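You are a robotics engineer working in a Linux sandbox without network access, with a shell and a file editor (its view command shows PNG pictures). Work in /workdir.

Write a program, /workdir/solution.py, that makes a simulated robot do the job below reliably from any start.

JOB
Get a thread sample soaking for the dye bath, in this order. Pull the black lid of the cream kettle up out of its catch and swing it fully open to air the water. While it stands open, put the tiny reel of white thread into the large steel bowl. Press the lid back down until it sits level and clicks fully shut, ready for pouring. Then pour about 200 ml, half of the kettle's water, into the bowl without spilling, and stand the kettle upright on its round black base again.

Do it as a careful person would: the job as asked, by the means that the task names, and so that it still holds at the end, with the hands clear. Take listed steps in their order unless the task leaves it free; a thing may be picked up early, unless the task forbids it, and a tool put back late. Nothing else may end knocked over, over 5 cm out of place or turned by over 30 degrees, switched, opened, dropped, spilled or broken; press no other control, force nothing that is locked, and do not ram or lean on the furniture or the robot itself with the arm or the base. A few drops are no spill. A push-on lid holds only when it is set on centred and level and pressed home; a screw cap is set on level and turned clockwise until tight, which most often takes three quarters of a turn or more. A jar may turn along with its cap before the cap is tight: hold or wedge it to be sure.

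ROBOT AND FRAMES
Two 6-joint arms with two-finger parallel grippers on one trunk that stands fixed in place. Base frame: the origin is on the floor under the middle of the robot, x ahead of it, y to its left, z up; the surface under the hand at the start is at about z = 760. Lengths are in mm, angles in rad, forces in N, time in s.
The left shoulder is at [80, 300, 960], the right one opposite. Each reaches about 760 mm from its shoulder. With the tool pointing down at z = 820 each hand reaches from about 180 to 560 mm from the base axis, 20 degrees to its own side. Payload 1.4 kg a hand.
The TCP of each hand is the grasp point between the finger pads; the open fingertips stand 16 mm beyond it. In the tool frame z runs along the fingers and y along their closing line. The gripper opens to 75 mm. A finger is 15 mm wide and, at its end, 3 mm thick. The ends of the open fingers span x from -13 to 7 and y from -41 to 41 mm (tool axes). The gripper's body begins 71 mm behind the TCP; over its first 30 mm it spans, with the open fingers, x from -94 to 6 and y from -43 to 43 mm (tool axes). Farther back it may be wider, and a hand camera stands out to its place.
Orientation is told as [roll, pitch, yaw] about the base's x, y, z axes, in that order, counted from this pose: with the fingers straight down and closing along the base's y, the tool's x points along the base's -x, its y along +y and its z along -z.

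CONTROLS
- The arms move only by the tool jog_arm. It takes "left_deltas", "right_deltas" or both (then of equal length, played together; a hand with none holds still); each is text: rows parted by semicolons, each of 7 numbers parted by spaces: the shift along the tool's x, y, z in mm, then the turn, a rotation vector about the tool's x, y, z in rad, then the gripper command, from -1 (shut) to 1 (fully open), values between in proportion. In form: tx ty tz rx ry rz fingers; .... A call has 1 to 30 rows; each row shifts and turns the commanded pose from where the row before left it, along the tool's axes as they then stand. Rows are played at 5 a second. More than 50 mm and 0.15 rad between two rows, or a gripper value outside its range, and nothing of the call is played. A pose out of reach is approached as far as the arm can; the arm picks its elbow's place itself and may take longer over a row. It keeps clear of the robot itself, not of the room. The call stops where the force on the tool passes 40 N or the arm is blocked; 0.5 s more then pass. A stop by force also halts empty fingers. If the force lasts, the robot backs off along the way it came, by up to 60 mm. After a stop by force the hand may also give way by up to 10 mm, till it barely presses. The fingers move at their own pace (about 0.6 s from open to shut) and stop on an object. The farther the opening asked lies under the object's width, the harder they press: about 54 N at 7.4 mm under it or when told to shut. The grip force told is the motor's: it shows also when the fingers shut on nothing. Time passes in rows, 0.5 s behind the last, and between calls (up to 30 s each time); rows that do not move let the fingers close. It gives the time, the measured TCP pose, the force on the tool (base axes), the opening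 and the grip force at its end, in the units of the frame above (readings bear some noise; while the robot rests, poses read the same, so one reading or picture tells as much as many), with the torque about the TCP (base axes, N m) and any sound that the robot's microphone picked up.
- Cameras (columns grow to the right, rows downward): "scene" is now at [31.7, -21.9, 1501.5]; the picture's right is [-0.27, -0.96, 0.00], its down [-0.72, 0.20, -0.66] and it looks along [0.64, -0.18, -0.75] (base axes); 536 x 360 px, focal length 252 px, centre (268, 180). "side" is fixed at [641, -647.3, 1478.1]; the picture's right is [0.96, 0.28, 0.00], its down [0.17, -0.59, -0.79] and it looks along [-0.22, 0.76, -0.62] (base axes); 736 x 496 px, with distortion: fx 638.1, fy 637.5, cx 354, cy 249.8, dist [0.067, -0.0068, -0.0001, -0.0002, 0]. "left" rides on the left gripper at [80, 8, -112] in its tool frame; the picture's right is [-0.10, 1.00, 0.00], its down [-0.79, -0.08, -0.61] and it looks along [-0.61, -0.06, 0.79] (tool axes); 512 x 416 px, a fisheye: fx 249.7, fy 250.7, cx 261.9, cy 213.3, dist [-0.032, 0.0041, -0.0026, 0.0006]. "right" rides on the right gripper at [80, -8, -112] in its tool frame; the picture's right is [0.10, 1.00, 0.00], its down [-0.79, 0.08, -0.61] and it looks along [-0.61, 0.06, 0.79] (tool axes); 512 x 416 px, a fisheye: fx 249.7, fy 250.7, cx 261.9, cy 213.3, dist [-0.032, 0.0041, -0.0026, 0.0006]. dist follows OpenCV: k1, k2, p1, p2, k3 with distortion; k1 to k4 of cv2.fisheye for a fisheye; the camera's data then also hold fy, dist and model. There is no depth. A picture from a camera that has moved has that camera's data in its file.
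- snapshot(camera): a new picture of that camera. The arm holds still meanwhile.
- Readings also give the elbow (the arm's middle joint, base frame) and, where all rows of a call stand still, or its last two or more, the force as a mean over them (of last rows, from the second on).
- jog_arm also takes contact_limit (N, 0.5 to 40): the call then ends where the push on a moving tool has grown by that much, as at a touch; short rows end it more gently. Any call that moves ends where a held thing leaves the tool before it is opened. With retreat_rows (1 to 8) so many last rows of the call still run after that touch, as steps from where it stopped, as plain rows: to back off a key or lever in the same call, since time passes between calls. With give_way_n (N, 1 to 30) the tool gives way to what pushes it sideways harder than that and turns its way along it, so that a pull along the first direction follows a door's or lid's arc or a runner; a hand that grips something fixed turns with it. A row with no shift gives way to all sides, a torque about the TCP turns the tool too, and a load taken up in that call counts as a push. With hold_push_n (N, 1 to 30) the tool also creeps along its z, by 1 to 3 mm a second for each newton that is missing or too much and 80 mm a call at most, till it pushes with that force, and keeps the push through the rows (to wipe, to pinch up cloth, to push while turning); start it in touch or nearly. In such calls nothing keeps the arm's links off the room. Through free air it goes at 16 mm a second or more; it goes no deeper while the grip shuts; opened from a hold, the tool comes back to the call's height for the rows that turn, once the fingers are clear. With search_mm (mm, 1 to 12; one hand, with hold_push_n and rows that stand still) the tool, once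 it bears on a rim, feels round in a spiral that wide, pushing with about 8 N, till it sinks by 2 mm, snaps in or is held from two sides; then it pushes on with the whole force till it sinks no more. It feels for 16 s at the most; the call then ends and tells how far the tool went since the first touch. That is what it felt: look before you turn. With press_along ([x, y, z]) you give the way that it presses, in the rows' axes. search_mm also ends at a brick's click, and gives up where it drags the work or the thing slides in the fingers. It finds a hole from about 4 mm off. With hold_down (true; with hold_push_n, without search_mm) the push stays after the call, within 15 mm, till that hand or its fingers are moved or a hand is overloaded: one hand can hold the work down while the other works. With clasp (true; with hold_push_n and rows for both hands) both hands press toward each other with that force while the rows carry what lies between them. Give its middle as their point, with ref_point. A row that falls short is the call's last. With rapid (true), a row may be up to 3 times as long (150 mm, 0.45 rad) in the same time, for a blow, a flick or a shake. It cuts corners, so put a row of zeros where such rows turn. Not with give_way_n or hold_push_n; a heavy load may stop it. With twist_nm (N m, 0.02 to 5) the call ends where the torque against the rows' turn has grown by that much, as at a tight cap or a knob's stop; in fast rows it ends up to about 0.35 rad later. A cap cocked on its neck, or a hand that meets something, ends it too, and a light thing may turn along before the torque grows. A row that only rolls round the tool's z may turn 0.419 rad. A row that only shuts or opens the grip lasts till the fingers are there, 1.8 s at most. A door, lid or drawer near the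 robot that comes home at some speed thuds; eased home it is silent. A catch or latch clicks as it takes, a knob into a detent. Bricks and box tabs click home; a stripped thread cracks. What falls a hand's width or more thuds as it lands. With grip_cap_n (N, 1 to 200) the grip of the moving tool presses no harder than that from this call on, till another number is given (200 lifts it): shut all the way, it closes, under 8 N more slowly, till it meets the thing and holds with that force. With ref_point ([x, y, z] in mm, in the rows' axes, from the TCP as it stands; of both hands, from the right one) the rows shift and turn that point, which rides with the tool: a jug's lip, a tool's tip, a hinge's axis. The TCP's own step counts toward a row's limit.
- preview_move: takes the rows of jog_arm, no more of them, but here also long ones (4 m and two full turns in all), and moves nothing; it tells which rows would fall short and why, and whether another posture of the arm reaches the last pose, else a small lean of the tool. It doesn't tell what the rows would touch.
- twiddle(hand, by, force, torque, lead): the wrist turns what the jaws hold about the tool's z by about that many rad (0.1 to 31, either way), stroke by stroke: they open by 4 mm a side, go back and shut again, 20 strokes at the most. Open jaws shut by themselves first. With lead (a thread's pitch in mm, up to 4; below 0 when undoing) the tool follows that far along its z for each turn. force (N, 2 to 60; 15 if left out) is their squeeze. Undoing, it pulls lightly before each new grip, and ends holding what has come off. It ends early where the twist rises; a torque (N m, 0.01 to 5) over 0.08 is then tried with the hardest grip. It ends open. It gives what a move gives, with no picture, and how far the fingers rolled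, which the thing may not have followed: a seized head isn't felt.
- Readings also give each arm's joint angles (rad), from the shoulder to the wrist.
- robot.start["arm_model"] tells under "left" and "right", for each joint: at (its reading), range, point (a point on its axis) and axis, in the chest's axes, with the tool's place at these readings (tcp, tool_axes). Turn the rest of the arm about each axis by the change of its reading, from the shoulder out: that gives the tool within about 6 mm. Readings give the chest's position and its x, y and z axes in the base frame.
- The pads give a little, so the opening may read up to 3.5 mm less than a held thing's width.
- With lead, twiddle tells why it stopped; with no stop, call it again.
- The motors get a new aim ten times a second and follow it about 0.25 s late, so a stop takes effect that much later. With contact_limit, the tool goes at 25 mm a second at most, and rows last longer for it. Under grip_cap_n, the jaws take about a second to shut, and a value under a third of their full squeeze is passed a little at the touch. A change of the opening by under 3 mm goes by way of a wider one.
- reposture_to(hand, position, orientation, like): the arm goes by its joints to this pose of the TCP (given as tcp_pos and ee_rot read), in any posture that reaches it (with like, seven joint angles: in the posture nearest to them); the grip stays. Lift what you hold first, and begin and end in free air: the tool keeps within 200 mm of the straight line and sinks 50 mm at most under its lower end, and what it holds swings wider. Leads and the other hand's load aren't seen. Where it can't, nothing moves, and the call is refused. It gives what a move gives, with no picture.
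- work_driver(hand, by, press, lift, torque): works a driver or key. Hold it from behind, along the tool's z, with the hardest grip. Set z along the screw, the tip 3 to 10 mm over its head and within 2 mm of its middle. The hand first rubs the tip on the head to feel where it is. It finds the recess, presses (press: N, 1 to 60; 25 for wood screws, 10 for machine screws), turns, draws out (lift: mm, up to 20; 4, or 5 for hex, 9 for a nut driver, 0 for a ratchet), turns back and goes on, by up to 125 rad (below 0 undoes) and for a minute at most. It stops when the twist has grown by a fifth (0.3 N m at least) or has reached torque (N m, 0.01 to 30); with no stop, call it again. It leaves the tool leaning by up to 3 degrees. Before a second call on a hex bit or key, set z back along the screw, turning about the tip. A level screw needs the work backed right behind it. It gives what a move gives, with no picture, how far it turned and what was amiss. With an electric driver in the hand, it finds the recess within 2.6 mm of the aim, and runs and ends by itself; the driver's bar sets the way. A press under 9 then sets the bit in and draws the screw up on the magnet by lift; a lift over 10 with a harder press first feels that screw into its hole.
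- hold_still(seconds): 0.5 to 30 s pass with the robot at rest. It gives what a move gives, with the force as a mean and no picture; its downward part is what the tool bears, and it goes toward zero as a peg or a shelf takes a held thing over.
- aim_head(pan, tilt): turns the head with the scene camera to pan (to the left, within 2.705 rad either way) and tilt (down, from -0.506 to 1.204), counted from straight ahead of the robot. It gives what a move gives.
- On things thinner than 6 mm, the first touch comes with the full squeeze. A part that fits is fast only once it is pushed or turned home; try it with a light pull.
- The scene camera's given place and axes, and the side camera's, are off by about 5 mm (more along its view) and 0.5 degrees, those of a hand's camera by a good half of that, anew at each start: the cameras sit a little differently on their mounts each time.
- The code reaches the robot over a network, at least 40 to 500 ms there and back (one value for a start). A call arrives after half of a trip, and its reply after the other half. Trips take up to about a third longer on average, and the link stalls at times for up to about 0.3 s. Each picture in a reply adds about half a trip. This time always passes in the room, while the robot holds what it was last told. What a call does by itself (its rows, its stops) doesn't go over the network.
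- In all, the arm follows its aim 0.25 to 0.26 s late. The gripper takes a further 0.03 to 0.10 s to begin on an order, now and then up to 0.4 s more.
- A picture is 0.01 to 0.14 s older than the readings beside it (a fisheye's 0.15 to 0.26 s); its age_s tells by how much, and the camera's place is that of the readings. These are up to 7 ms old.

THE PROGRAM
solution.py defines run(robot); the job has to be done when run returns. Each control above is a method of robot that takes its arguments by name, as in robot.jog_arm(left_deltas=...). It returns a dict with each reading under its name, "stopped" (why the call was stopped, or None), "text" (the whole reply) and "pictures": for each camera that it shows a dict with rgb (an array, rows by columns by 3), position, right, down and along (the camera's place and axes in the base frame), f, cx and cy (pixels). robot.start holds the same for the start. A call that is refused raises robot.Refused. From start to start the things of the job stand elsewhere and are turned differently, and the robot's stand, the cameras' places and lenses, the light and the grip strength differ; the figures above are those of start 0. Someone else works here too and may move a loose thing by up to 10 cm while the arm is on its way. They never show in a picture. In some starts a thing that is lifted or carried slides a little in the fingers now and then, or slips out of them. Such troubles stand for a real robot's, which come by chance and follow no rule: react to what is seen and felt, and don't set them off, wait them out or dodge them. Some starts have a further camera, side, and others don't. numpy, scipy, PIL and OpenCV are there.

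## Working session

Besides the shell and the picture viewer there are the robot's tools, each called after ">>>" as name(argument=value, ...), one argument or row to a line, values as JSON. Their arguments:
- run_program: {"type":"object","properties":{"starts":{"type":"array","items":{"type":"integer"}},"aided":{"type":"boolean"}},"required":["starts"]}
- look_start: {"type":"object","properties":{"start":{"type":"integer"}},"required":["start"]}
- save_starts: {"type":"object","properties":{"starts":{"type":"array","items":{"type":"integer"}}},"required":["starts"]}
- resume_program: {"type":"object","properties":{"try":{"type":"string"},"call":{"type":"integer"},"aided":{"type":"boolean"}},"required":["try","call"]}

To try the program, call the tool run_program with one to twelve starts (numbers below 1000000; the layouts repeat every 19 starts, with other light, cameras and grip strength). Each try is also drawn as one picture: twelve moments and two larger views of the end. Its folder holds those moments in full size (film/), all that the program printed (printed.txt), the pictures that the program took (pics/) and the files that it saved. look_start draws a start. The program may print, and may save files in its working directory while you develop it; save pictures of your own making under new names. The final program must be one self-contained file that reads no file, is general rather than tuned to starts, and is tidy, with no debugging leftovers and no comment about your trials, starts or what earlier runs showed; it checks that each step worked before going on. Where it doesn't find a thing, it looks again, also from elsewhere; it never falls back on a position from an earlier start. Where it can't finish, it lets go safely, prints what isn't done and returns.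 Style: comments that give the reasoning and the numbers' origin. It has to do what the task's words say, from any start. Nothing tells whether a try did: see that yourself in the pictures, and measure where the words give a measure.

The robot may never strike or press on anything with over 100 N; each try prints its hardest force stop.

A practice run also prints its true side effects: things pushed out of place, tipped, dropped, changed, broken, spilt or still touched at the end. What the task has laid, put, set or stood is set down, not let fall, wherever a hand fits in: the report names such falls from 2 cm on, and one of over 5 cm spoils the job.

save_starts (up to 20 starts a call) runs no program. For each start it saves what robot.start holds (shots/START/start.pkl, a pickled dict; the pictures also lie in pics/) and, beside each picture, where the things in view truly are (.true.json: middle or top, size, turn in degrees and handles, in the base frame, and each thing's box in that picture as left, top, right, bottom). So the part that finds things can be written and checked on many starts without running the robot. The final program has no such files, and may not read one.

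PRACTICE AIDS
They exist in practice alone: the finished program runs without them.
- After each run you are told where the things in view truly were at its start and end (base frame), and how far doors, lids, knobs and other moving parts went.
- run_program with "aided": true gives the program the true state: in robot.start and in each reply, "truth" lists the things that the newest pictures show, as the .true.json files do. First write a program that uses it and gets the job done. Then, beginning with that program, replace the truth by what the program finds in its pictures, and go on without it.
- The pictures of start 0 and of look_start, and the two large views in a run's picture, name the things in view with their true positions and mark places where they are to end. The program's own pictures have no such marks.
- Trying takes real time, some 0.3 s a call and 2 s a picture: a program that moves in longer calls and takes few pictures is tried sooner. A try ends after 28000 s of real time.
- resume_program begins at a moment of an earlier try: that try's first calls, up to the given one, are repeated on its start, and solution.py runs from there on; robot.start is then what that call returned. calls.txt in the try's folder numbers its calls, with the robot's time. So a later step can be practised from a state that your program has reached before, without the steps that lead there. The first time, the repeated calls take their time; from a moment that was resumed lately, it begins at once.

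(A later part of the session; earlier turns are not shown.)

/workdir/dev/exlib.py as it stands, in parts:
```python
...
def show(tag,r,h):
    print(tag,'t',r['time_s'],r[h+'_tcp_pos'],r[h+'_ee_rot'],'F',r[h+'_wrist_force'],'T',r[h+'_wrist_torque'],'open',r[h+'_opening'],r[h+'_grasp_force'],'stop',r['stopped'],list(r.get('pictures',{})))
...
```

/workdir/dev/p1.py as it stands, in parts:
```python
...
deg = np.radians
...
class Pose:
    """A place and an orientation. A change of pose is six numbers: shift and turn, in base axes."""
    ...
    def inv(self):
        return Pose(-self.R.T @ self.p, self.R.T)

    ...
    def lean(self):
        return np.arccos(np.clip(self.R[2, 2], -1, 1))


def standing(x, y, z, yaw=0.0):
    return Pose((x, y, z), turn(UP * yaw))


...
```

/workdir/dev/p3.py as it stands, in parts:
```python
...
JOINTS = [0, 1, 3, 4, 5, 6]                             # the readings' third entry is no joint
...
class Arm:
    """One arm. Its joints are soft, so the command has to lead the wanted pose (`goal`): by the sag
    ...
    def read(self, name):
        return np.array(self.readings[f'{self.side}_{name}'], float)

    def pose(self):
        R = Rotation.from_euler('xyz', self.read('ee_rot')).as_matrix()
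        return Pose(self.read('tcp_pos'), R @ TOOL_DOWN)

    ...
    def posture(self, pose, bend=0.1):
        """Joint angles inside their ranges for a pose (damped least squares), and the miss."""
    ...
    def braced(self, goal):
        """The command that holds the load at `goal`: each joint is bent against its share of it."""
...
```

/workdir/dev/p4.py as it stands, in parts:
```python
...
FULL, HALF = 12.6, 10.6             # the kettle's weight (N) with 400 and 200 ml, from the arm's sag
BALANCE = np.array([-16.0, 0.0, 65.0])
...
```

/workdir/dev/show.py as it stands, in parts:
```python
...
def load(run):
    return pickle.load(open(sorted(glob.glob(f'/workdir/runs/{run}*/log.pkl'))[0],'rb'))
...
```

```bash
cd /workdir/dev; cat p1.py
```

```text
import itertools

import cv2
import numpy as np
from scipy.spatial.transform import Rotation

deg = np.radians
UP = np.array([0.0, 0.0, 1.0])
TOOL_DOWN = np.diag([-1.0, 1.0, -1.0])      # the tool's axes at roll, pitch and yaw zero
TABLE = 760.0                               # the work surface, from the task sheet


class Failed(Exception):
    """A step cannot be finished; the text says why."""


class FellShort(Failed):
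    """A straight move ended at the limit of a joint."""


# ------------------------------------------------------------------ geometry

def unit(v):
    v = np.asarray(v, float)
    return v / (np.linalg.norm(v, axis=-1, keepdims=True) + 1e-12)


def turn(vector):
    return Rotation.from_rotvec(np.asarray(vector, float)).as_matrix()


class Pose:
    """A place and an orientation. A change of pose is six numbers: shift and turn, in base axes."""

    def __init__(self, p=(0, 0, 0), R=np.eye(3)):
        self.p, self.R = np.array(p, float), np.array(R, float)

    def __matmul__(self, other):
        return Pose(self.p + self.R @ other.p, self.R @ other.R)

    def __call__(self, points):
        return np.asarray(points, float) @ self.R.T + self.p

    def inv(self):
        return Pose(-self.R.T @ self.p, self.R.T)

    def moved(self, change):
        return Pose(self.p + change[:3], turn(change[3:]) @ self.R)

    def minus(self, other):
        return np.r_[self.p - other.p, Rotation.from_matrix(self.R @ other.R.T).as_rotvec()]

    def shifted(self, shift):
        return Pose(self.p + shift, self.R)

    def back(self, mm):
        """A tool pose drawn back along its fingers."""
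        return self.shifted(-mm * self.R[:, 2])

    def upright(self, about=(0, 0, 0)):
        """The same without its lean; the point `about` of the thing stays where it is."""
        R = turn(UP * self.yaw())
        return Pose(self(about) - R @ about, R)

    def yaw(self):
        return np.arctan2(self.R[1, 0] - self.R[0, 1], self.R[0, 0] + self.R[1, 1])

    def lean(self):
        return np.arccos(np.clip(self.R[2, 2], -1, 1))


def standing(x, y, z, yaw=0.0):
    return Pose((x, y, z), turn(UP * yaw))


def pointing(pitch, yaw):
    """Tool axes: fingers `pitch` below level towards `yaw`, closing level, camera underneath."""
    return turn(UP * yaw) @ turn((0, pitch - np.pi / 2, 0)) @ TOOL_DOWN


def hand_solids(opening):
    """The gripper as convex pieces in the tool frame, from the task sheet and its own camera."""
    solids = [[(x, y, z) for x in (-96, 10) for y in (-50, 50) for z in (-72, -90)],      # rails
              [(x, y, z) for x in (-96, -45) for y in (-50, 50) for z in (-52, -72)],     # slides
              [(x, y, z) for x in (-75, -10) for y in (-33, 33) for z in (-90, -190)]]    # motors
    wedge = ((-13, 0, 16), (7, 0, 16), (-13, 3, 16), (7, 3, 16), (-62, 0, -42), (-62, 20, -55),
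             (12, 0, -66), (12, 25, -58), (12, 25, -70), (-62, 0, -70), (-62, 25, -70))
    solids += [[(x, s * (opening / 2 + y), z) for x, y, z in wedge] for s in (-1, 1)]
    return [np.array(s, float) for s in solids]


def fill(solid):
    """Points all over a convex piece: along the lines between any two of its corners."""
    t = np.linspace(0, 1, 5)[:, None, None, None]
    return np.unique((solid[None, :, None] * t + solid[None, None] * (1 - t)).reshape(-1, 3), axis=0)


# ------------------------------------------------------------------ pictures

class View:
    """A picture with its camera. For a hand's camera `hand` is the tool pose that goes with it."""

    def __init__(self, picture, hand=None, opening=75.0, correction=Pose()):
        self.rgb = np.ascontiguousarray(picture['rgb'][:, :, :3]).astype(np.float32)
        self.log = np.log(self.rgb + 20)        # ratios of brightness do not depend on exposure
        self.pose = Pose(picture['position'], np.array([picture[k] for k in ('right', 'down', 'along')]).T)
        self.focal = np.array([picture['f'], picture.get('fy', picture['f'])])
        self.centre = np.array([picture['cx'], picture['cy']]) - 0.5
        self.fisheye = picture.get('model') == 'fisheye'
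        self.dist = np.array(picture['dist'] if self.fisheye else np.zeros(4), float)
        self.pivot = self.pose.p if hand is None else correction(hand.p)
        free = np.zeros(self.rgb.shape[:2], np.uint8)
        free[2:-2, 2:-2] = 1
        if hand is not None:                    # the fisheye's dark corners and the gripper hide things
            v, u = np.indices(free.shape)
            free[np.hypot(u - self.centre[0], v - self.centre[1]) > 252] = 0
            for solid in hand_solids(opening):
                cv2.fillConvexPoly(free, cv2.convexHull(self.project(hand(fill(solid))).astype(np.int32)), 0)
            free = cv2.erode(free, np.ones((5, 5), np.uint8))
        self.free = free.astype(np.float32)
        self.pose = correction @ self.pose

    def project(self, points):
        c = (np.asarray(points, float) - self.pose.p) @ self.pose.R
        r = np.hypot(c[..., 0], c[..., 1]) + 1e-9
        if self.fisheye:
            a, k = np.arctan2(r, c[..., 2]), self.dist
            a2 = a * a
            a = a * (1 + a2 * (k[0] + a2 * (k[1] + a2 * (k[2] + a2 * k[3]))))
        else:
            a = r / np.maximum(c[..., 2], 1.0)
        return c[..., :2] * (a / r)[..., None] * self.focal + self.centre


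def sample(image, uv):
    """Bilinear values at any array of pixel places, zero outside (cv2.remap wants a 2-D map)."""
    flat = np.asarray(uv, np.float32).reshape(-1, 2)
    grid = np.r_[flat, np.zeros((-len(flat) % 1024, 2), np.float32)].reshape(-1, 1024, 2)
    values = cv2.remap(image, grid, None, cv2.INTER_LINEAR).reshape((-1,) + image.shape[2:])
    return values[:len(flat)].reshape(uv.shape[:-1] + image.shape[2:])


# A thing is known by its shape: a function that gives, for an eye in the thing's own frame, the
# edges that this eye sees. Each row holds a point, the edge's direction, the way out of the thing,
# a sign (1: brighter inside, -1: darker inside, 0: either) and a weight.

def curve(points, out, sign, weight=1.0):
    n = len(points)
    return np.c_[points, unit(np.gradient(points, axis=0)), np.broadcast_to(out, (n, 3)),
                 np.full(n, sign), np.full(n, weight)]


def arc(r, z, start=0.0, end=2 * np.pi, n=32):
    a = start + (end - start) * (np.arange(n) + 0.5) / n
    return np.c_[r * np.cos(a), r * np.sin(a), np.full(n, float(z))]


def circle(r, z, sign, weight=1.0, start=0.0, end=2 * np.pi, n=32):
    points = arc(r, z, start, end, n)
    return curve(points, points * (1, 1, 0), sign, weight)


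def flanks(eye, low, high, n, sign, weight=1.0):
    """The two edges of a cone between the (radius, height) pairs, and the angles where they lie."""
    r_eye = low[0] + (high[0] - low[0]) * (eye[2] - low[1]) / (high[1] - low[1])
    half = np.arccos(np.clip(r_eye / (np.hypot(eye[0], eye[1]) + 1e-9), -1, 1))
    angles = np.arctan2(eye[1], eye[0]) + np.array([-half, half])
    r, z = np.linspace(low, high, n).T
    return [curve(np.c_[r * np.cos(a), r * np.sin(a), z], (np.cos(a), np.sin(a), 0), sign, weight)
            for a in angles], angles


def silhouette(eye, solid, n, sign, weight=1.0):
    """The outline of a convex solid that is given by points on it."""
    middle = solid.mean(0)
    axes = np.linalg.svd((middle - eye)[None])[2]
    seen = (solid - eye) @ axes.T
    flat = seen[:, 1:] / seen[:, :1]
    loop = cv2.convexHull(flat.astype(np.float32), returnPoints=False)[:, 0]
    loop = np.r_[loop, loop[0]]
    way = np.r_[0, np.cumsum(np.linalg.norm(np.diff(flat[loop], axis=0), axis=1))]
    at = way[-1] * (np.arange(n) + 0.5) / n
    points = np.stack([np.interp(at, way, solid[loop, i]) for i in range(3)], 1)
    return curve(points, points - middle, sign, weight)


def placed(edges, pose):
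    return np.c_[pose(edges[:, :3]), edges[:, 3:6] @ pose.R.T, edges[:, 6:9] @ pose.R.T, edges[:, 9:]]


def in_picture(view, edges):
    """Pixel places of edges given in the base frame, and their outward normals in the picture."""
    uv = view.project(edges[:, :3])
    along = unit(view.project(edges[:, :3] + 0.1 * edges[:, 3:6]) - uv)
    normal = np.c_[-along[:, 1], along[:, 0]]
    out = view.project(edges[:, :3] + 0.1 * unit(edges[:, 6:9])) - uv
    return uv, normal * np.where((out * normal).sum(1) < 0, -1, 1)[:, None]


def contrast(inner, outer, sign):
    """How well two colours fit an edge of this sign; a change of hue counts for unsigned ones."""
    d = inner - outer
    bright = (d[..., 0] + d[..., 1] + d[..., 2]) / 3
    return np.where(sign == 0, np.abs(bright) + np.abs(d[..., 0] - d[..., 2]), sign * bright)


def doubt(pose, pivot, shift, swing, slide=0.0, spin=0.0):
    """Columns of likely pose changes: the camera's own shift and its swing about `pivot`, and the
    thing's slide and spin on the table."""
    columns = [np.r_[e * np.hypot(shift, slide * (1 - e[2])), 0, 0, 0] for e in np.eye(3)]
    columns += [np.r_[np.cross(e, pose.p - pivot), e] * swing for e in np.eye(3)]
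    return np.array(columns + [np.r_[0, 0, 0, UP * spin]]).T


def edge_score(view, image, points, edges, normal, gap):
    """Mean contrast across the edges, for many placings (first axis of `points`) at once."""
    uv = view.project(points)
    inner, outer = uv - gap * normal, uv + gap * normal
    seen = sample(view.free, inner) * sample(view.free, outer)
    # Capping keeps one strong edge from outvoting the shape; hidden points get a small flat vote.
    votes = np.clip(contrast(sample(image, inner), sample(image, outer), edges[:, 9]), -0.5, 0.5)
    return (votes * seen + 0.15 * (1 - seen)) @ edges[:, 10] / edges[:, 10].sum()


def search(view, shape, guess, spread, width, n=1200):
    """Coarse fit: draw poses from `spread`, keep the best and narrow down, from blurred to sharp.
    Contrast is taken no farther from an edge than `width`, half the thing's thinnest main part."""
    rng = np.random.default_rng(0)
    k = spread.shape[1]
    draws, pose = rng.normal(size=(3 * n, k)), guess
    draws[0] = 0
    for gap in (14, 9, 6, 4, 2.5):
        edges = shape(pose.inv()(view.pose.p))
        now = placed(edges, pose)
        gaps = np.clip(width * view.focal[0] / np.linalg.norm(now[:, :3] - view.pose.p, axis=1), 1.5, gap)
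        image = cv2.GaussianBlur(view.log, (0, 0), np.median(gaps) / 2)
        changes = draws @ spread.T
        points = edges[:, :3] @ (turn(changes[:, 3:]) @ guess.R).transpose(0, 2, 1)
        points += (guess.p + changes[:, :3])[:, None]
        score = edge_score(view, image, points, edges, in_picture(view, now)[1], gaps[:, None])
        top = draws[np.argsort(0.0015 * (draws ** 2).sum(1) - score)[:40]]
        pose = guess.moved(spread @ top[0])
        scatter = rng.multivariate_normal(np.zeros(k), 0.25 * np.cov(top.T) + 0.002 * np.eye(k), n)
        draws = top[(40 * rng.random(n) ** 2).astype(int)] + scatter
        draws[:5] = top[:5]
    return pose


def find_edges(view, edges, reach):
    """For each edge point the offset (pixels, outward) to the best true edge within `reach`."""
    uv, normal = in_picture(view, edges)
    steps = np.arange(-reach - 1.5, reach + 1.6, 0.5)
    line = uv[:, None] + steps[:, None] * normal[:, None]
    aside = np.c_[normal[:, 1], -normal[:, 0]][:, None]
    profile = np.sqrt(sum(sample(view.rgb, line + k * aside) for k in (-1, 0, 1)) / 3 + 20) / 5
    steps = steps[2:-2]
    c = contrast(profile[:, :-4], profile[:, 4:], edges[:, 9:10]) * (sample(view.free, line[:, 2:-2]) > 0.99)
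    peak = (c[:, 1:-1] >= c[:, :-2]) & (c[:, 1:-1] > c[:, 2:])
    merit = np.minimum(c[:, 1:-1], 0.35) * peak * np.exp(-0.8 * (steps[1:-1] / reach) ** 2)
    i, j = np.arange(len(edges)), merit.argmax(1) + 1
    before, at, after = c[i, j - 1], c[i, j], c[i, j + 1]
    offset = steps[j] + 0.25 * np.clip((before - after) / np.minimum(before - 2 * at + after, -1e-6), -1, 1)
    seen = sample(view.free, uv) > 0.99
    strength = np.clip((at - 0.04) / 0.15, 0, 1) * (merit[i, j - 1] > 0) * seen
    return uv, normal, offset, strength, seen


def agreement(view, shape, pose):
    """The share of the shape's edges that the picture shows within about a pixel. A shape that is
    mostly out of sight cannot score."""
    edges = placed(shape(pose.inv()(view.pose.p)), pose)
    _, _, offset, strength, seen = find_edges(view, edges, 2)
    hits = np.minimum(2 * strength, 1) * np.exp(-0.4 * offset ** 2)
    return hits @ edges[:, 10] / max(seen @ edges[:, 10], 0.5 * edges[:, 10].sum())


def refine(view, shape, pose, guess, spread, reaches=(5, 4, 3, 3, 2, 2, 2)):
    """Fine fit: robust least squares of the shape onto the nearest edges, held by the guess."""
    hold = np.linalg.inv(spread @ spread.T + np.diag([1e-4] * 3 + [1e-8] * 3))
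    for reach in reaches:
        edges = placed(shape(pose.inv()(view.pose.p)), pose)
        uv, normal, offset, strength, _ = find_edges(view, edges, reach)
        slope = np.stack([((view.project(edges[:, :3] + 0.1 * e) - uv) * normal).sum(1) * 10 for e in np.eye(3)], 1)
        J = np.c_[slope, np.cross(edges[:, :3] - pose.p, slope)]
        change = np.zeros(6)
        for _ in range(4):
            w = strength * edges[:, 10] / (1 + ((offset - J @ change) / (0.4 * reach)) ** 2) ** 2
            change = np.linalg.solve((J.T * w) @ J + hold, (J.T * w) @ offset - hold @ pose.minus(guess))
        pose = pose.moved(change)
    return pose


def fit(view, shape, guess, spread, width):
    """The pose of a thing near `guess` and how well it agrees with the picture."""
    poses = [refine(view, shape, start, guess, spread) for start in (search(view, shape, guess, spread, width), guess)]
    return max(((pose, agreement(view, shape, pose)) for pose in poses), key=lambda found: found[1])


def sweep(view, shape, pose, step, gap, count):
    """Slide a shape, posed as given, all over the table; the best places, best first."""
    image = cv2.GaussianBlur(view.log, (0, 0), gap / 2)
    tile = np.arange(-50 + step / 2, 50, step)
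    shifts = np.stack(np.meshgrid(tile, tile, [0.0]), -1).reshape(-1, 3)
    places, scores = [], []
    for x in np.arange(250, 851, 100):          # all that the arms can reach, and a margin
        for y in np.arange(-550, 551, 100):     # edges look much the same within one tile
            middle = Pose((x, y, pose.p[2]), pose.R)
            edges = placed(shape(middle.inv()(view.pose.p)), middle)
            normal = in_picture(view, edges)[1]
            scores.append(edge_score(view, image, edges[:, :3] + shifts[:, None], edges, normal, gap))
            places.append(middle.p + shifts)
    places, scores = np.vstack(places), np.concatenate(scores)
    found = []
    for _ in range(count):
        found.append(Pose(places[scores.argmax()], pose.R))
        scores[np.linalg.norm(places - found[-1].p, axis=1) < 4 * step] = -1
    return found
```

```bash
cd /workdir/dev; cat p2.py; cat ../runs/030_start1003/calls.txt | tail -25 | cut -c1-300; ls ../runs/030_start1003 ../runs/030_start1003/pics
```

```text
# ------------------------------------------------------------------ the things
# Their sizes were measured in pictures. The kettle's frame lies in the middle of its underside,
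# with x towards the spout; the bowl's under its middle; the reel's in its middle, z along its hole.

SEAT = TABLE + 16                   # the kettle's underside when it stands on its base
HINGE = np.array([-62.0, 0.0, 199.0])
KNOB = np.array([12.5, 0.0, 220.5])
LID_OPEN = deg(82)                  # the hinge's stop
LIP = np.array([80.0, 0.0, 195.0])
HANDLE = np.array([-125.0, 0.0, 95.0])
MIDDLE = np.array([0.0, 0.0, 100.0])
RIM, RIM_Z, FLOOR, FLOOR_Z = 128.0, 124.0, 56.0, 3.0        # the bowl
WALL = np.array([(FLOOR, FLOOR_Z), (76, 20), (91, 40), (103, 65), (113, 95), (120, RIM_Z)])     # inside
REEL_R, REEL_HALF = 14.0, 21.5

LID_SOLID = np.vstack([arc(r, z, n=48) for r, z in ((53, 191), (58, 196.5), (58, 200.5), (50, 203), (30, 206.5), (5, 207.5))])
LID_SOLID[:, 0] = np.minimum(LID_SOLID[:, 0], 40)           # it is cut off short of the spout
KNOB_SOLID = np.vstack([arc(r, z) for r, z in ((8, -4.5), (11, -2), (11, 2), (9, 4))]) + KNOB


def kettle_radius(z):
    return 78.7 - 0.11 * (z - 19.4)


def handle_line():
    """The handle's middle line: out from the top, down at a slant, and back in."""
    a = np.linspace(0, np.pi / 2, 5)
    x = np.r_[-68, -77, -89 - 29.8 * np.sin(a), np.full(8, -118.8), -89 - 29.8 * np.cos(a), -82]
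    z = np.r_[183.3, 183.3, 153.5 + 29.8 * np.cos(a), np.linspace(153.5, 75, 10)[1:-1], 75 - 29.8 * np.sin(a), 45.2]
    x = x - 8.4 * (183.3 - z) / 138 * np.clip((-x - 79) / 40, 0, 1)
    return np.c_[x, 0 * x, z - np.where(z > 120, 6.0, 5.0) * (x + 118.8) / 60]


def lid_pose(angle):
    """Where the lid stands in the kettle's frame when it is opened by `angle`."""
    return Pose(HINGE, turn((0, -angle, 0))) @ Pose(-HINGE)


def unhidden(edges, eye):
    """Without the edges that the kettle's own body hides."""
    way = edges[:, None, :3] + unit(eye - edges[:, :3])[:, None] * np.array([[4], [10], [20], [35], [55], [80], [110]])
    inside = np.hypot(way[..., 0], way[..., 1]) < kettle_radius(way[..., 2]) - 1.5
    return edges[~(inside & (way[..., 2] > 0) & (way[..., 2] < 196)).any(1)]


def kettle_round(eye):
    """What looks the same however the kettle is turned: the cream cone between its black ends."""
    parts, (a0, a1) = flanks(eye, (kettle_radius(28), 28), (kettle_radius(165), 165), 18, 0)
    foot, top = arc(77.8, 19.4, a0 + 0.1, a1 - 0.1, 24), arc(58.0, 192.7, a0 + 0.1, a1 - 0.1, 24)
    return np.vstack(parts + [curve(foot, -UP, 1), curve(top, UP, 1)])


def kettle_body(eye):
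    """The kettle without its lid: cone, black handle and the black frame of the gauge."""
    cone = kettle_round(eye)
    parts = [cone[(cone[:, 2] < 190) | (cone[:, 0] < 36)]]          # the spout bulges out of the rim
    line = handle_line()
    aside = unit(np.cross(np.gradient(line, axis=0), line - eye))
    parts += [curve(line + s * 10.8 * aside, s * aside, -1) for s in (-1, 1)]
    z = np.linspace(43, 140, 8)
    for s, end in ((-1, 37.6), (1, 145.6)):
        a = 1.35 + s * 0.17 * (kettle_radius(z) / 69) ** 0.19
        parts.append(curve(np.c_[kettle_radius(z) * np.cos(a), kettle_radius(z) * np.sin(a), z], (-s, 0, 0), -1))
        parts.append(curve(arc(kettle_radius(end), end, 1.23, 1.47, 3), s * UP, -1))
    return unhidden(np.vstack(parts), eye)


def lid_shape(angle):
    def shape(eye):
        lid = lid_pose(angle)
        near = lid.inv()(eye)
        plate, knob = silhouette(near, LID_SOLID, 40, 0, 0.5), silhouette(near, KNOB_SOLID, 16, -1)
        return unhidden(placed(np.vstack([plate, knob]), lid), eye)
    return shape


def kettle_shape(angle):
    return lambda eye: np.vstack([kettle_body(eye), lid_shape(angle)(eye)])


def base_shape(eye):
    """The empty base, a dish: the far side of its rim, outside and in, and the dark near side."""
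    _, (a0, a1) = flanks(eye, (89, 0), (89, 20), 2, 0)
    return np.vstack([circle(86.2, 28.3, 0, 1, a1, a0 + 2 * np.pi, 20), circle(89.1, 24.4, 1, 1, a0, a1, 20),
                      circle(79, 21, -1, 1, a1 + 0.2, a0 + 2 * np.pi - 0.2, 16), circle(87.4, 4.5, -1, 1, a0, a1, 20)])


def bowl_shape(eye):
    """The bright rim, and the edge of the flat floor as far as it shows over the rim."""
    floor = circle(FLOOR + 2, FLOOR_Z + 1, 1, 0.7, n=32)
    way = floor[:, :3] + (eye - floor[:, :3]) * (RIM_Z - FLOOR_Z) / (eye[2] - FLOOR_Z)
    return np.vstack([circle(RIM, RIM_Z, 1, n=72), floor[np.hypot(way[:, 0], way[:, 1]) < RIM - 12]])


def reel_shape(eye):
    """The white flange that faces the eye, the far flange, and the greyer thread between them."""
    end = REEL_HALF if eye[2] > 0 else -REEL_HALF
    parts, (a0, a1) = flanks(eye, (12.5, -15), (12.5, 15), 5, 0, 0.5)
    near = np.vstack([arc(REEL_R, end), arc(REEL_R, end * 0.88)])
    parts += [silhouette(eye, near, 24, 1), curve(arc(REEL_R, -end, a0, a1, 10), -end * UP, 1)]
    return np.vstack(parts)


# ------------------------------------------------------------------ finding them

# A right fit agrees by 0.7 to 0.95. Near a good guess a wrong one stays under 0.35, or 0.5 for the
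# small reel on the streaky table; the best of a whole table full of clutter can reach 0.6 to 0.7.
SURE, SURE_ANYWHERE = 0.55, 0.72


def best(fits):
    return max(fits, key=lambda found: found[1])


def candidates(view, shape, z):
    """The three best fits of a round thing that stands anywhere on the table."""
    return [fit(view, shape, pose, doubt(pose, view.pivot, 4, 0.01, 8), 9)
            for pose in sweep(view, shape, standing(0, 0, z), 10, 3, 3)]


def locate_kettle(view):
    """First the cone, then the way that handle and gauge are turned; a cone of yarn has neither."""
    fits = []
    for cone, _ in candidates(view, kettle_round, SEAT):
        turned = [cone @ standing(0, 0, 0, yaw) for yaw in deg(np.arange(0, 360, 6))]
        guess = max(turned, key=lambda pose: agreement(view, kettle_body, pose))
        fits.append(fit(view, kettle_body, guess, doubt(guess, view.pivot, 3, 0.005, 3, 0.08), 9))
    return best(fits)


def locate_lid(view, kettle):
    """The angle by which the lid stands open, and how well it agrees."""
    return best((angle, agreement(view, lid_shape(angle), kettle)) for angle in deg(np.arange(0.0, 87.0)))


def locate_held(view, guess, hand):
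    """The kettle in the hand: near `guess`, or else slid down as far as its handle's top corner, where
    it twists. A wrong fit stays under 0.6; a right one of the steeply tilted kettle is about 0.7."""
    fits = [fit(view, kettle_shape(0), guess, np.c_[doubt(guess, hand.p, 4, deg(2.5)), doubt(guess, guess(MIDDLE), 2, deg(1))], 9)]
    for slide, twist in itertools.product((30, 55, 0), deg([0, -35, 35])):
        if best(fits)[1] < 0.64:
            pose = guess @ Pose(HANDLE, turn(UP * twist)) @ Pose(-HANDLE - UP * slide)
            fits.append(fit(view, kettle_shape(0), pose, doubt(pose, hand.p, 8, deg(14)), 9))
    return best(fits)


def white_spots(view, bowl, kettle, middle, radius):
    """Where the reel may be within `radius` of `middle`, likeliest first. On a map of the table, 3 mm a
    cell, it is solid white over 9 mm with less white all round; the lamps' glare is streaky and wears away."""
    steps = np.arange(-radius - 60, radius + 60, 3.0)
    places = np.stack(np.meshgrid(middle[0] + steps, middle[1] + steps, [TABLE + 30]), -1)[:, :, 0]
    free = view.free.copy()
    for solid in (bowl(np.vstack([arc(RIM, RIM_Z), arc(FLOOR, 0)])), kettle(np.vstack([arc(78, 0), arc(60, 200)]))):
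        cv2.fillConvexPoly(free, cv2.convexHull(view.project(solid).astype(np.int32)), 0)
    uv = view.project(places)
    white = sample(view.rgb.min(2), uv)
    core = cv2.GaussianBlur(cv2.erode(white, np.ones((3, 3), np.uint8)), (0, 0), 1)
    soft = cv2.GaussianBlur(np.where(sample(view.free, uv) > 0.5, white, 160).astype(np.float32), (0, 0), 1.5)
    ring = np.sort([np.roll(soft, step, (0, 1)) for step in arc(15, 0, n=12)[:, :2].round().astype(int)], 0)[-3]
    score, spots = (core - 0.75 * ring) * sample(free, uv), []
    score[(np.linalg.norm(places[..., :2] - middle[:2], axis=-1) > radius) | (places[..., 0] < 270)] = -np.inf
    for _ in range(3):
        spots.append(places[np.unravel_index(score.argmax(), score.shape)])
        score[np.linalg.norm(places - spots[-1], axis=-1) < 30] = -np.inf
    return spots


def locate_reel(view, place):
    """The reel near a place on the table: standing, or lying one of four ways."""
    poses = [standing(*place[:2], TABLE + REEL_HALF)]
    poses += [standing(*place[:2], TABLE + REEL_R, yaw) @ Pose(R=turn((0, np.pi / 2, 0))) for yaw in deg([0, 45, 90, 135])]
    return best(fit(view, reel_shape, pose, doubt(pose, view.pivot, 9, deg(1.5), 6, 0.25), 5) for pose in poses)


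def floor_taken(bowl, view):
    """Whether something lies in the bowl. Its bare floor is smooth, with no streak more than 7 grey
    levels darker than what is round it; the reel's outline and shadow are 15 and more."""
    steps = np.arange(-80, 81.0)
    places = np.stack(np.meshgrid(steps, steps, [FLOOR_Z]), -1)[:, :, 0]
    uv = view.project(bowl(places))
    grey = sample(view.rgb.mean(2), uv)
    streaks = cv2.GaussianBlur(grey, (0, 0), 4) - cv2.GaussianBlur(grey, (0, 0), 1.5)
    inside = (np.hypot(places[..., 0], places[..., 1]) < FLOOR - 9) * sample(view.free, uv)
    note('floor', np.percentile(streaks * inside, 99.5))
    return np.percentile(streaks * inside, 99.5) > 10
88 174.8 s snapshot
89 177.9 s jog_arm
90 178.7 s jog_arm
91 180.1 s jog_arm
92 181.1 s jog_arm
93 181.3 s snapshot
94 183.5 s reposture_to
95 183.7 s snapshot
96 185.7 s reposture_to
97 185.9 s snapshot
98 188.0 s reposture_to
99 188.2 s snapshot
100 191.8 s hold_still
101 192.1 s snapshot
102 195.3 s hold_still
103 195.6 s snapshot
104 197.7 s aim_head
105 198.0 s snapshot
106 203.7 s aim_head
107 204.0 s snapshot
108 211.2 s aim_head
109 211.4 s snapshot
110 217.4 s jog_arm
111 217.7 s snapshot
112 220.9 s jog_arm
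../runs/030_start1003:
calls.txt
film
film.png
log.pkl
notes.txt
pics
printed.txt
solution.py

../runs/030_start1003/pics:
124_left.json
124_left.png
126_left.json
126_left.png
128_left.json
128_left.png
131_scene.json
131_scene.png
133_scene.json
133_scene.png
135_scene.json
135_scene.png
137_left.json
137_left.png
```

```bash
cd /workdir/dev; ./show.py 030_start1003 1 3 5 --full --H=400; python3 - <<'E'
import pickle,numpy as np
L=pickle.load(open('/workdir/runs/030_start1003/log.pkl','rb'))
for e in L[:3]:
    r=e['read']; print(e['n'],{k:r[k] for k in r if k.startswith('right')})
    print(r['text'][-600:])
E
grep -v -E 'fit #' ../runs/026_start1003/notes.txt | tail -32 | cut -c1-330
```

```text
1 {'right_tcp_pos': [588.9, -213.7, 946.1], 'right_ee_rot': [-0.22, -1.36, 0.256], 'right_wrist_force': [-1.5, -1.2, -14.8], 'right_wrist_torque': [-1.22, -0.47, 0.12], 'right_opening': 35.6, 'right_grasp_force': 35.1, 'right_joint angles': [0.22, 0.394, 0.0, 2.131, -0.745, 1.754, -0.009], 'right_elbow': [177.7, -271.1, 1205.7]}
, -0.01]
left_opening: 75.0
left_grasp_force: 0.1
left_joint angles: [0.393, -0.848, 0.0, 2.627, 0.12, 1.489, -0.03]
left_elbow: [-104.8, 366.6, 1133.4]
right_tcp_pos: [588.9, -213.7, 946.1]
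right_ee_rot: [-0.22, -1.36, 0.256]
right_wrist_force: [-1.5, -1.2, -14.8]
right_wrist_torque: [-1.22, -0.47, 0.12]
right_opening: 35.6
right_grasp_force: 35.1
right_joint angles: [0.22, 0.394, 0.0, 2.131, -0.745, 1.754, -0.009]
right_elbow: [177.7, -271.1, 1205.7]
chest position: [0.2, -0.1, 959.9]
chest axes: [[1.0, 0.0, -0.0003], [0.0, 1.0, 0.0001], [0.0003, -0.0001, 1.0]]
head pan, tilt: [0.051, 0.902]
3 {'right_tcp_pos': [593.8, -199.5, 961.1], 'right_ee_rot': [0.209, -1.422, -0.139], 'right_wrist_force': [1.3, 0.5, -8.4], 'right_mean force': [1.53, 1.14, -9.66], 'right_wrist_torque': [-0.53, 0.04, 0.03], 'right_opening': 22.6, 'right_grasp_force': 50.1, 'right_joint angles': [0.229, 0.394, 0.0, 2.124, -0.801, 1.726, 0.054], 'right_elbow': [178.6, -272.9, 1202.7]}
left_grasp_force: 0.0
left_joint angles: [0.393, -0.848, 0.0, 2.627, 0.12, 1.489, -0.03]
left_elbow: [-104.8, 366.6, 1133.4]
right_tcp_pos: [593.8, -199.5, 961.1]
right_ee_rot: [0.209, -1.422, -0.139]
right_wrist_force: [1.3, 0.5, -8.4]
right_mean force: [1.53, 1.14, -9.66]
right_wrist_torque: [-0.53, 0.04, 0.03]
right_opening: 22.6
right_grasp_force: 50.1
right_joint angles: [0.229, 0.394, 0.0, 2.124, -0.801, 1.726, 0.054]
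right_elbow: [178.6, -272.9, 1202.7]
chest position: [0.0, 0.0, 959.9]
chest axes: [[1.0, 0.0, -0.0002], [0.0, 1.0, 0.0], [0.0002, 0.0, 1.0]]
head pan, tilt: [0.051, 0.902]
5 {'right_tcp_pos': [593.9, -199.2, 961.4], 'right_ee_rot': [0.213, -1.422, -0.141], 'right_wrist_force': [1.5, 1.5, -9.0], 'right_mean force': [1.49, 0.95, -9.73], 'right_wrist_torque': [-0.52, -0.02, 0.07], 'right_opening': 22.6, 'right_grasp_force': 49.5, 'right_joint angles': [0.229, 0.394, 0.0, 2.124, -0.801, 1.724, 0.054], 'right_elbow': [178.6, -272.9, 1202.7]}
eft_grasp_force: 0.0
left_joint angles: [0.393, -0.848, 0.0, 2.627, 0.12, 1.489, -0.03]
left_elbow: [-104.8, 366.6, 1133.4]
right_tcp_pos: [593.9, -199.2, 961.4]
right_ee_rot: [0.213, -1.422, -0.141]
right_wrist_force: [1.5, 1.5, -9.0]
right_mean force: [1.49, 0.95, -9.73]
right_wrist_torque: [-0.52, -0.02, 0.07]
right_opening: 22.6
right_grasp_force: 49.5
right_joint angles: [0.229, 0.394, 0.0, 2.124, -0.801, 1.724, 0.054]
right_elbow: [178.6, -272.9, 1202.7]
chest position: [0.0, 0.0, 959.9]
chest axes: [[1.0, 0.0, -0.0002], [0.0, 1.0, 0.0], [0.0002, 0.0, 1.0]]
head pan, tilt: [0.051, 0.902]
#155 t=284 watch 0.81 true [541.6 -93.6 872.9] tilt 22.67 lean 1.4 | fit-true [ 19.8 -12.7  -3.7] [-2.3 -1.   0.7] | err [-1.5 -1.   1.7] [ 0.1 -0.3 -0.1] op 21.8 lead [-0.1  2.4  7.8] [ 0.7 -0.1  0.3]
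#157 t=287 watch 0.76 true [534.5 -92.6 899.6] tilt 35.47 lean 0.3 | fit-true [ 18.8 -12.2  -3.1] [-2.4 -0.8  0.5] | err [ 1.6  0.5 -9.8] [0.  0.4 0.1] op 21.9 lead [-1.2  1.7  9. ] [ 0.8 -0.3  0.2]
#159 t=290 watch 0.77 true [528.5 -85.6 908.9] tilt 47.22 lean 0.5 | fit-true [ 19.  -12.4  -3.7] [-2.1 -0.5  0.4] | err [ 2.9  1.2 -5. ] [-0.3  0.1 -0. ] op 21.9 lead [-0.1  2.   2.2] [ 0.8 -0.1  0.3]
#161 t=293 watch 0.73 true [527.9 -98.7 915.2] tilt 57.99 lean 1.3 | fit-true [ 18.2 -13.   -3.7] [-2.2 -0.3  0.1] | err [1.2 3.3 3. ] [ 0.4 -1.1  0.1] op 21.8 lead [ 2.   2.9 -1.3] [0.6 0.  0.3]
#163 t=296 watch 0.75 true [534.1 -91.4 936.5] tilt 65.18 lean -0.5 | fit-true [ 16.6 -12.9  -5.4] [-2.   0.3  0.4] | err [-0.9 -0.7 -1.8] [-0.5  0.  -0.3] op 21.8 lead [2.8 5.2 0.8] [ 0.9 -0.7  0.4]
#165 t=298 watch 0.75 true [533.4 -95.7 943.1] tilt 69.69 lean -0.0 | fit-true [ 18.3 -11.2  -3. ] [-2.  -0.3  0.4] | err [-0.8 -0.2 -0.9] [-0.2  0.4 -0. ] op 21.8 lead [ 2.1  4.7 -0.5] [ 0.5 -0.7  0.2]
#167 t=301 watch 0.76 true [533.1 -93.4 948.9] tilt 71.85 lean -0.1 | fit-true [ 19.3 -12.6  -3. ] [-2.  -0.5  0. ] | err [-0.  -0.5 -1.6] [-0.4  0.5 -0. ] op 21.8 lead [ 1.6  4.6 -1.1] [ 0.4 -0.4  0.2]
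#169 t=303 watch 0.74 true [531.3 -92.5 953.9] tilt 73.67 lean -0.2 | fit-true [ 18.3 -11.3  -3.5] [-1.9 -0.   0.3] | err [ 0.4  0.1 -1.5] [-0.5  0.4  0.2] op 21.8 lead [ 1.5  4.2 -2.3] [ 0.1 -0.1  0.2]
#171 t=306 watch 0.75 true [532.4 -94.2 957.4] tilt 75.47 lean -0.2 | fit-true [ 18.8 -10.7  -4.2] [-1.6  0.1  0.3] | err [-0.6  0.3  0.2] [-0.3  0.1  0.1] op 21.8 lead [ 1.8  4.3 -3.4] [-0.2  0.2  0.3]
#173 t=310 watch 0.73 true [529.9 -93.9 960.3] tilt 77.47 lean 0.3 | fit-true [ 18.5 -10.9  -4.1] [-1.7  0.2  0.3] | err [0.4 0.1 1.5] [ 0.4 -0.5 -0.3] op 21.8 lead [ 1.4  4.5 -3.2] [-0.4  0.3  0.4]
#175 t=312 watch 0.72 true [531.9 -92.2 965.5] tilt 79.01 lean -0.1 | fit-true [ 18.5 -11.3  -4. ] [-1.6 -0.2  0. ] | err [-0.6 -0.3  1. ] [ 0.3 -0.1 -0.1] op 21.8 lead [ 1.7  4.6 -2.2] [-0.1 -0.1  0.2]
#177 t=314 watch 0.71 true [532.5 -88.8 970.2] tilt 80.03 lean -0.3 | fit-true [ 18.1 -11.   -3.9] [-1.7  0.1  0.1] | err [-0.5 -0.3  0.3] [-0.3  0.2  0. ] op 21.8 lead [ 1.3  4.4 -1.4] [ 0.  -0.2  0.1]
#179 t=317 watch 0.72 true [530.9 -88.6 972.6] tilt 80.91 lean 0.4 | fit-true [ 18.8 -11.3  -3.2] [-2.  -0.4  0.1] | err [-0.5 -0.1 -0. ] [-0.3  0.1  0.1] op 21.8 lead [ 1.   4.1 -1.2] [-0.2 -0.   0.1]
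#181 t=327 watch 0.72 true [531.5 -87.7 973.1] tilt 80.87 lean 0.3 | fit-true [ 18.3 -11.8  -3.5] [-2.  -0.3 -0.1] | err [-0.5 -0.1 -0. ] [-0.3  0.1  0.1] op 21.8 lead [ 1.   4.1 -1.2] [-0.2 -0.   0.1]
#183 t=330 watch 0.73 true [533.3 -86.9 944.6] tilt 74.93 lean 0.3 | fit-true [ 18.4 -12.5  -4.8] [-2.  -0.1 -0.1] | err [-2.2 -9.1 11.3] [ 0.9 -0.3  0.2] op 21.8 lead [ 0.6  4.1 -1.2] [-0.4  0.   0.2]
#185 t=332 watch 0.75 true [536.4 -95.6 939.6] tilt 63.57 lean -0.5 | fit-true [ 19.2 -12.3  -3.4] [-2.1 -0.7  0.2] | err [-2.4 -0.2 -4.9] [-0.6  0.8  0.6] op 21.8 lead [-0.9 -2.3  6.7] [ 0.3 -0.2  0.3]
#187 t=334 watch 0.73 true [530.2 -91.7 912.2] tilt 52.52 lean 0.9 | fit-true [ 18.8 -13.   -3.9] [-1.9 -0.3  0.2] | err [ 0.  -0.2  1.8] [ 0.2 -0.5 -0.3] op 21.8 lead [-2.6 -2.5  3.2] [-0.1  0.4  0.8]
#189 t=337 watch 0.74 true [ 536.2 -101.9  896.4] tilt 38.93 lean 0.8 | fit-true [ 18.9 -11.7  -3.3] [-2.3 -0.6  0.6] | err [-0.8  2.1  1.3] [ 0.5 -0.6 -0. ] op 21.8 lead [-2.6 -2.6  4.5] [0.  0.  0.6]
#191 t=340 watch 0.80 true [ 540.4 -101.5  877.4] tilt 23.56 lean 1.3 | fit-true [ 19.4 -13.2  -3.6] [-2.3 -0.9  0.4] | err [-0.1  1.5  3. ] [ 0.9 -0.7 -0.2] op 21.8 lead [-3.1 -1.1  5.4] [ 0.3 -0.4  0.6]
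#193 t=342 watch 0.82 true [548.3 -90.5 875.5] tilt 9.86 lean -0.8 | fit-true [ 19.4 -12.5  -3.6] [-2.2 -1.1 -0.1] | err [  1.1  -1.1 -16.2] [-0.1  1.6 -0.5] op 21.8 lead [-3.2 -0.1  7.5] [ 1.  -0.9  0.4]
#195 t=344 watch 0.83 true [549.9 -81.  842.6] tilt -1.62 lean 1.1 | fit-true [ 17.7 -13.6  -6.9] [-2.1 -0.1  0.3] | err [3.6 1.7 1.1] [ 0.8 -0.7  0.2] op 21.8 lead [-2.4 -0.9 -3.8] [0.9 0.2 0.1]
#197 t=347 watch 0.83 true [547.6 -83.7 848.7] tilt -1.39 lean 2.1 | fit-true [ 19.  -12.8  -4.3] [-2.  -0.5  0.1] | err [ 3.8  2.6 19.9] [ 0.4 -1.5  0.3] op 21.8 lead [ 0.1  0.3 -3.1] [ 1.4 -0.2  0.2]
#199 t=349 watch 0.80 true [561.3 -76.3 847.4] tilt -2.77 lean -1.4 | fit-true [ 19.2 -12.1  -3.3] [-1.9 -0.7  0.2] | err [ -5.8  -3.1 -16.7] [-0.6  1.8  0.2] op 21.8 lead [ 2.8  2.2 10.8] [ 1.7 -1.3  0.4]
#201 t=352 watch 0.82 true [553.6 -82.7 816.1] tilt -2.31 lean 0.5 | fit-true [ 19.3 -13.5  -5.1] [-1.6 -0.4  0.4] | err [ 1.   0.2 -2.2] [-0.6 -0.2 -0.2] op 21.8 lead [-1.3 -0.  -0.8] [ 1.3 -0.1  0.5]
#203 t=354 watch 0.84 true [556.4 -83.2 804.1] tilt -2.35 lean -0.1 | fit-true [ 20.  -14.   -3.6] [-1.9 -0.6  0.3] | err [-1.6  0.3 -4.7] [-0.7  0.6 -0.3] op 21.8 lead [-0.6  0.2 -2.4] [ 0.9 -0.2  0.4]
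#205 t=356 watch 0.84 true [554.5 -84.4 798.9] tilt -1.85 lean 0.1 | fit-true [ 20.  -13.8  -3.3] [-1.8 -0.6  0.4] | err [-0.   1.7 -1.6] [-0.   0.5  0.2] op 21.8 lead [-1.7  0.4 -5.6] [0.4 0.2 0.2]
#207 t=359 watch 0.83 true [552.4 -82.8 788.5] tilt -1.95 lean 0.8 | fit-true [ 20.5 -15.2  -3.5] [-2.3 -1.   0.1] | err [0.7 1.7 0. ] [ 0.1 -0.1  0.2] op 21.8 lead [-1.7  1.5 -6.7] [0.4 0.6 0.3]
#209 t=361 watch 0.84 true [551.  -81.5 778.7] tilt -1.84 lean 1.1 | fit-true [ 20.5 -14.7  -3.2] [-2.  -0.8  0.2] | err [1.3 1.6 1.6] [ 0.3 -0.2  0.1] op 21.8 lead [-1.2  2.7 -6.7] [0.4 0.5 0.5]
#211 t=364 watch 0.83 true [551.3 -82.  778.6] tilt -1.68 lean 1.0 | fit-true [ 19.8 -14.   -3.2] [-1.8 -0.6  0.3] | err [1.7 1.4 2.8] [ 0.8 -0.7  0.1] op 21.8 lead [-1.2  0.3  2.6] [ 0.1 -0.2  0.1]
#211 t=364 off [-2.1 -0.5 -0.6] [-0.1  0.5 -0.1]
#215 t=372 off [-1.4 -0.9 -0.9] [-0.2  0.4  0.3]
#216 t=376 place pitch 72
```

View /tmp/a.png

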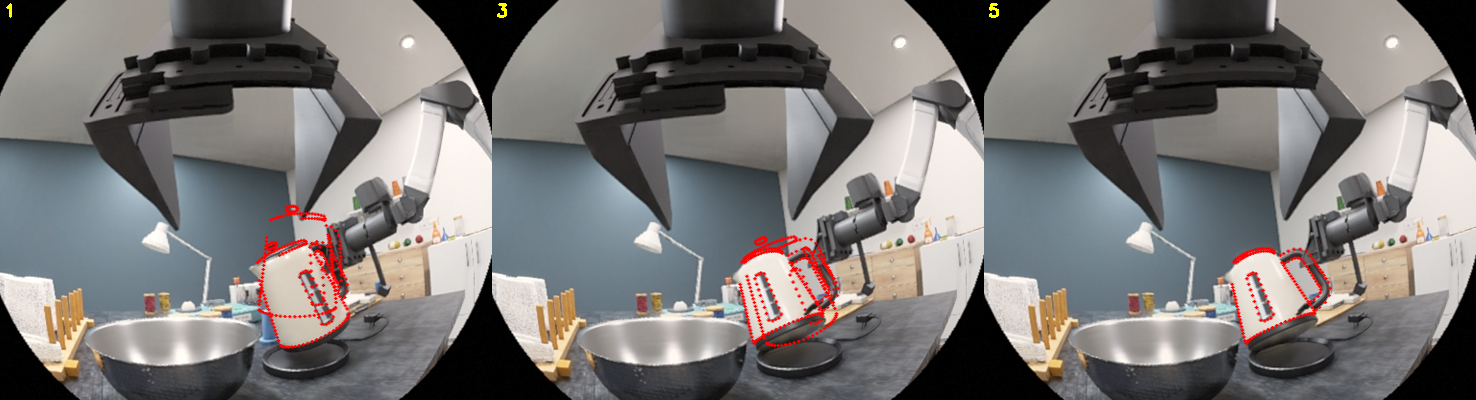

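```bash
cd /workdir/dev; cat t22.py | head -40; cat > t38.py <<'E'
exec(open('/workdir/dev/show.py').read().split("if __name__")[0])
exec(open('p3.py').read()+open('p4.py').read())
note=lambda *a:None
np.set_printoptions(precision=2,suppress=True,linewidth=200)
class R: pass
r=R(); r.start=pickle.load(open('/workdir/shots/0/start.pkl','rb'))
L={e['n']:e for e in load('030_start1003')}
e=L[5]; arm=Arm(r,'right',dict(e['read'])); k=Pose(*e['fits'][0]['pose']); hold=arm.pose().inv()@k
print('kettle',k.p,np.degrees(k.yaw()),np.degrees(k.lean()),'tcp in kettle',hold.inv().p,hold.inv().R)
arm.weight=FULL; arm.balance=hold(BALANCE)
for yaw in (0,15,30,45,60,75):
  for h in (0,90):
    t=standing(559,-89,776+h,deg(90+yaw))@hold.inv()
    q,m=arm.posture(t); q2,m2=arm.posture(arm.braced(t))
    print(yaw,h,t.p,t.R[:,2],q[JOINTS],round(m,1),q2[JOINTS],round(m2,1))
E
python3 t38.py
```

```text
exec(open('p1.py').read()+open('p2.py').read()+open('p3.py').read()+open('p4.py').read())
import pickle,json,sys
np.set_printoptions(precision=2,suppress=True,linewidth=200)
def note(*a): pass
class R: pass
def job(s):
    r=R(); r.start=pickle.load(open(f'/workdir/shots/{s}/start.pkl','rb')); return Job(r)
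def margin(arm,pose):
    q,miss=arm.posture(pose); lo,hi=np.array(arm.robot.start['arm_model'][arm.side]['range'])[JOINTS].T
    m=np.minimum(q[JOINTS]-lo,hi-q[JOINTS]); arm.readings[arm.side+'_joint angles']=q
    return f'{m.min():.2f}j{m.argmin()}'+(f'!{miss:.0f}' if miss>1 else '')
if __name__=='__main__':
  for x in (510,560,610):
    for y in (-90,-140,-190):
        J=job(0); k=standing(x,y,SEAT,np.pi/2); o=[]
        for lid in (0,40,82):
            J.lid=deg(lid)
            o.append(' '.join(margin(J.right,J.at_knob(k,p,b)) for p,b in (((35,130),(30,55),(30,3),(30,113)) if lid!=40 else ((30,3),))))
        g=Pose(HANDLE, pointing(deg(15), deg(-90))); J=job(0)
        o.append(' '.join(margin(J.right,k@g.back(b)) for b in (120,45,-10)))
        print(x,y,' | '.join(o))
  J=job(0); J.lid=deg(82); print(J.right.posture(J.at_knob(standing(560,-190,SEAT,np.pi/2),30,113)))
kettle [570.41 -89.61 813.21] 50.54854952007377 32.87831513849447 tcp in kettle [-116.47  -15.37  143.94] [[ 0.23  0.73  0.64]
 [-0.34  0.68 -0.65]
 [-0.91 -0.07  0.41]]
0 0 [ 574.37 -205.47  919.94] [0.65 0.64 0.41] [-0.06  0.96  2.29 -1.46  0.83  0.34] 221.0 [-0.03  0.9   2.28 -1.46  0.89  0.49] 257.0
0 90 [ 574.37 -205.47 1009.94] [0.65 0.64 0.41] [-0.06  0.7   2.18 -1.46  0.83  0.34] 120.8 [-0.04  0.64  2.12 -1.46  0.92  0.44] 159.2
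15 0 [ 603.99 -197.53  919.94] [0.46 0.79 0.41] [-0.09  1.16  1.8  -1.46  0.6   0.63] 184.3 [-0.08  1.09  1.76 -1.46  0.69  0.73] 183.8
15 90 [ 603.99 -197.53 1009.94] [0.46 0.79 0.41] [-0.09  0.92  1.78 -1.46  0.6   0.63] 119.4 [-0.08  0.84  1.72 -1.46  0.73  0.7 ] 120.7
30 0 [ 630.55 -182.18  919.94] [0.24 0.88 0.41] [-0.09  1.51  1.02 -1.46  0.45  1.06] 157.9 [-0.08  1.39  1.05 -1.46  0.63  1.04] 128.2
30 90 [ 630.55 -182.18 1009.94] [0.24 0.88 0.41] [-0.09  1.26  1.13 -1.46  0.45  1.06] 124.9 [-0.08  1.14  1.13 -1.46  0.66  1.05] 95.4
45 0 [ 652.23 -160.49  919.94] [0.01 0.91 0.41] [-0.05  1.86  0.21 -1.44  0.4   1.39] 135.2 [-0.04  1.62  0.53 -1.46  0.67  1.33] 78.6
45 90 [ 652.23 -160.49 1009.94] [0.01 0.91 0.41] [-0.05  1.69  0.21 -1.44  0.41  1.43] 108.1 [-0.05  1.61  0.21 -1.41  0.69  1.44] 80.4
60 0 [ 667.55 -133.93  919.94] [-0.23  0.88  0.41] [-0.    1.87  0.21 -1.4   0.39  1.68] 194.6 [-0.    1.65  0.51 -1.46  0.65  1.6 ] 138.7
60 90 [ 667.55 -133.93 1009.94] [-0.23  0.88  0.41] [ 0.    1.72  0.21 -1.39  0.42  1.71] 169.4 [ 0.    1.49  0.51 -1.46  0.7   1.65] 116.8
75 0 [ 675.48 -104.3   919.94] [-0.45  0.79  0.41] [ 0.05  1.89  0.21 -1.39  0.39  1.95] 252.1 [ 0.04  1.67  0.51 -1.46  0.64  1.82] 194.4
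75 90 [ 675.48 -104.3  1009.94] [-0.45  0.79  0.41] [ 0.05  1.75  0.21 -1.38  0.43  1.98] 229.9 [ 0.05  1.53  0.51 -1.46  0.7   1.86] 172.5
```

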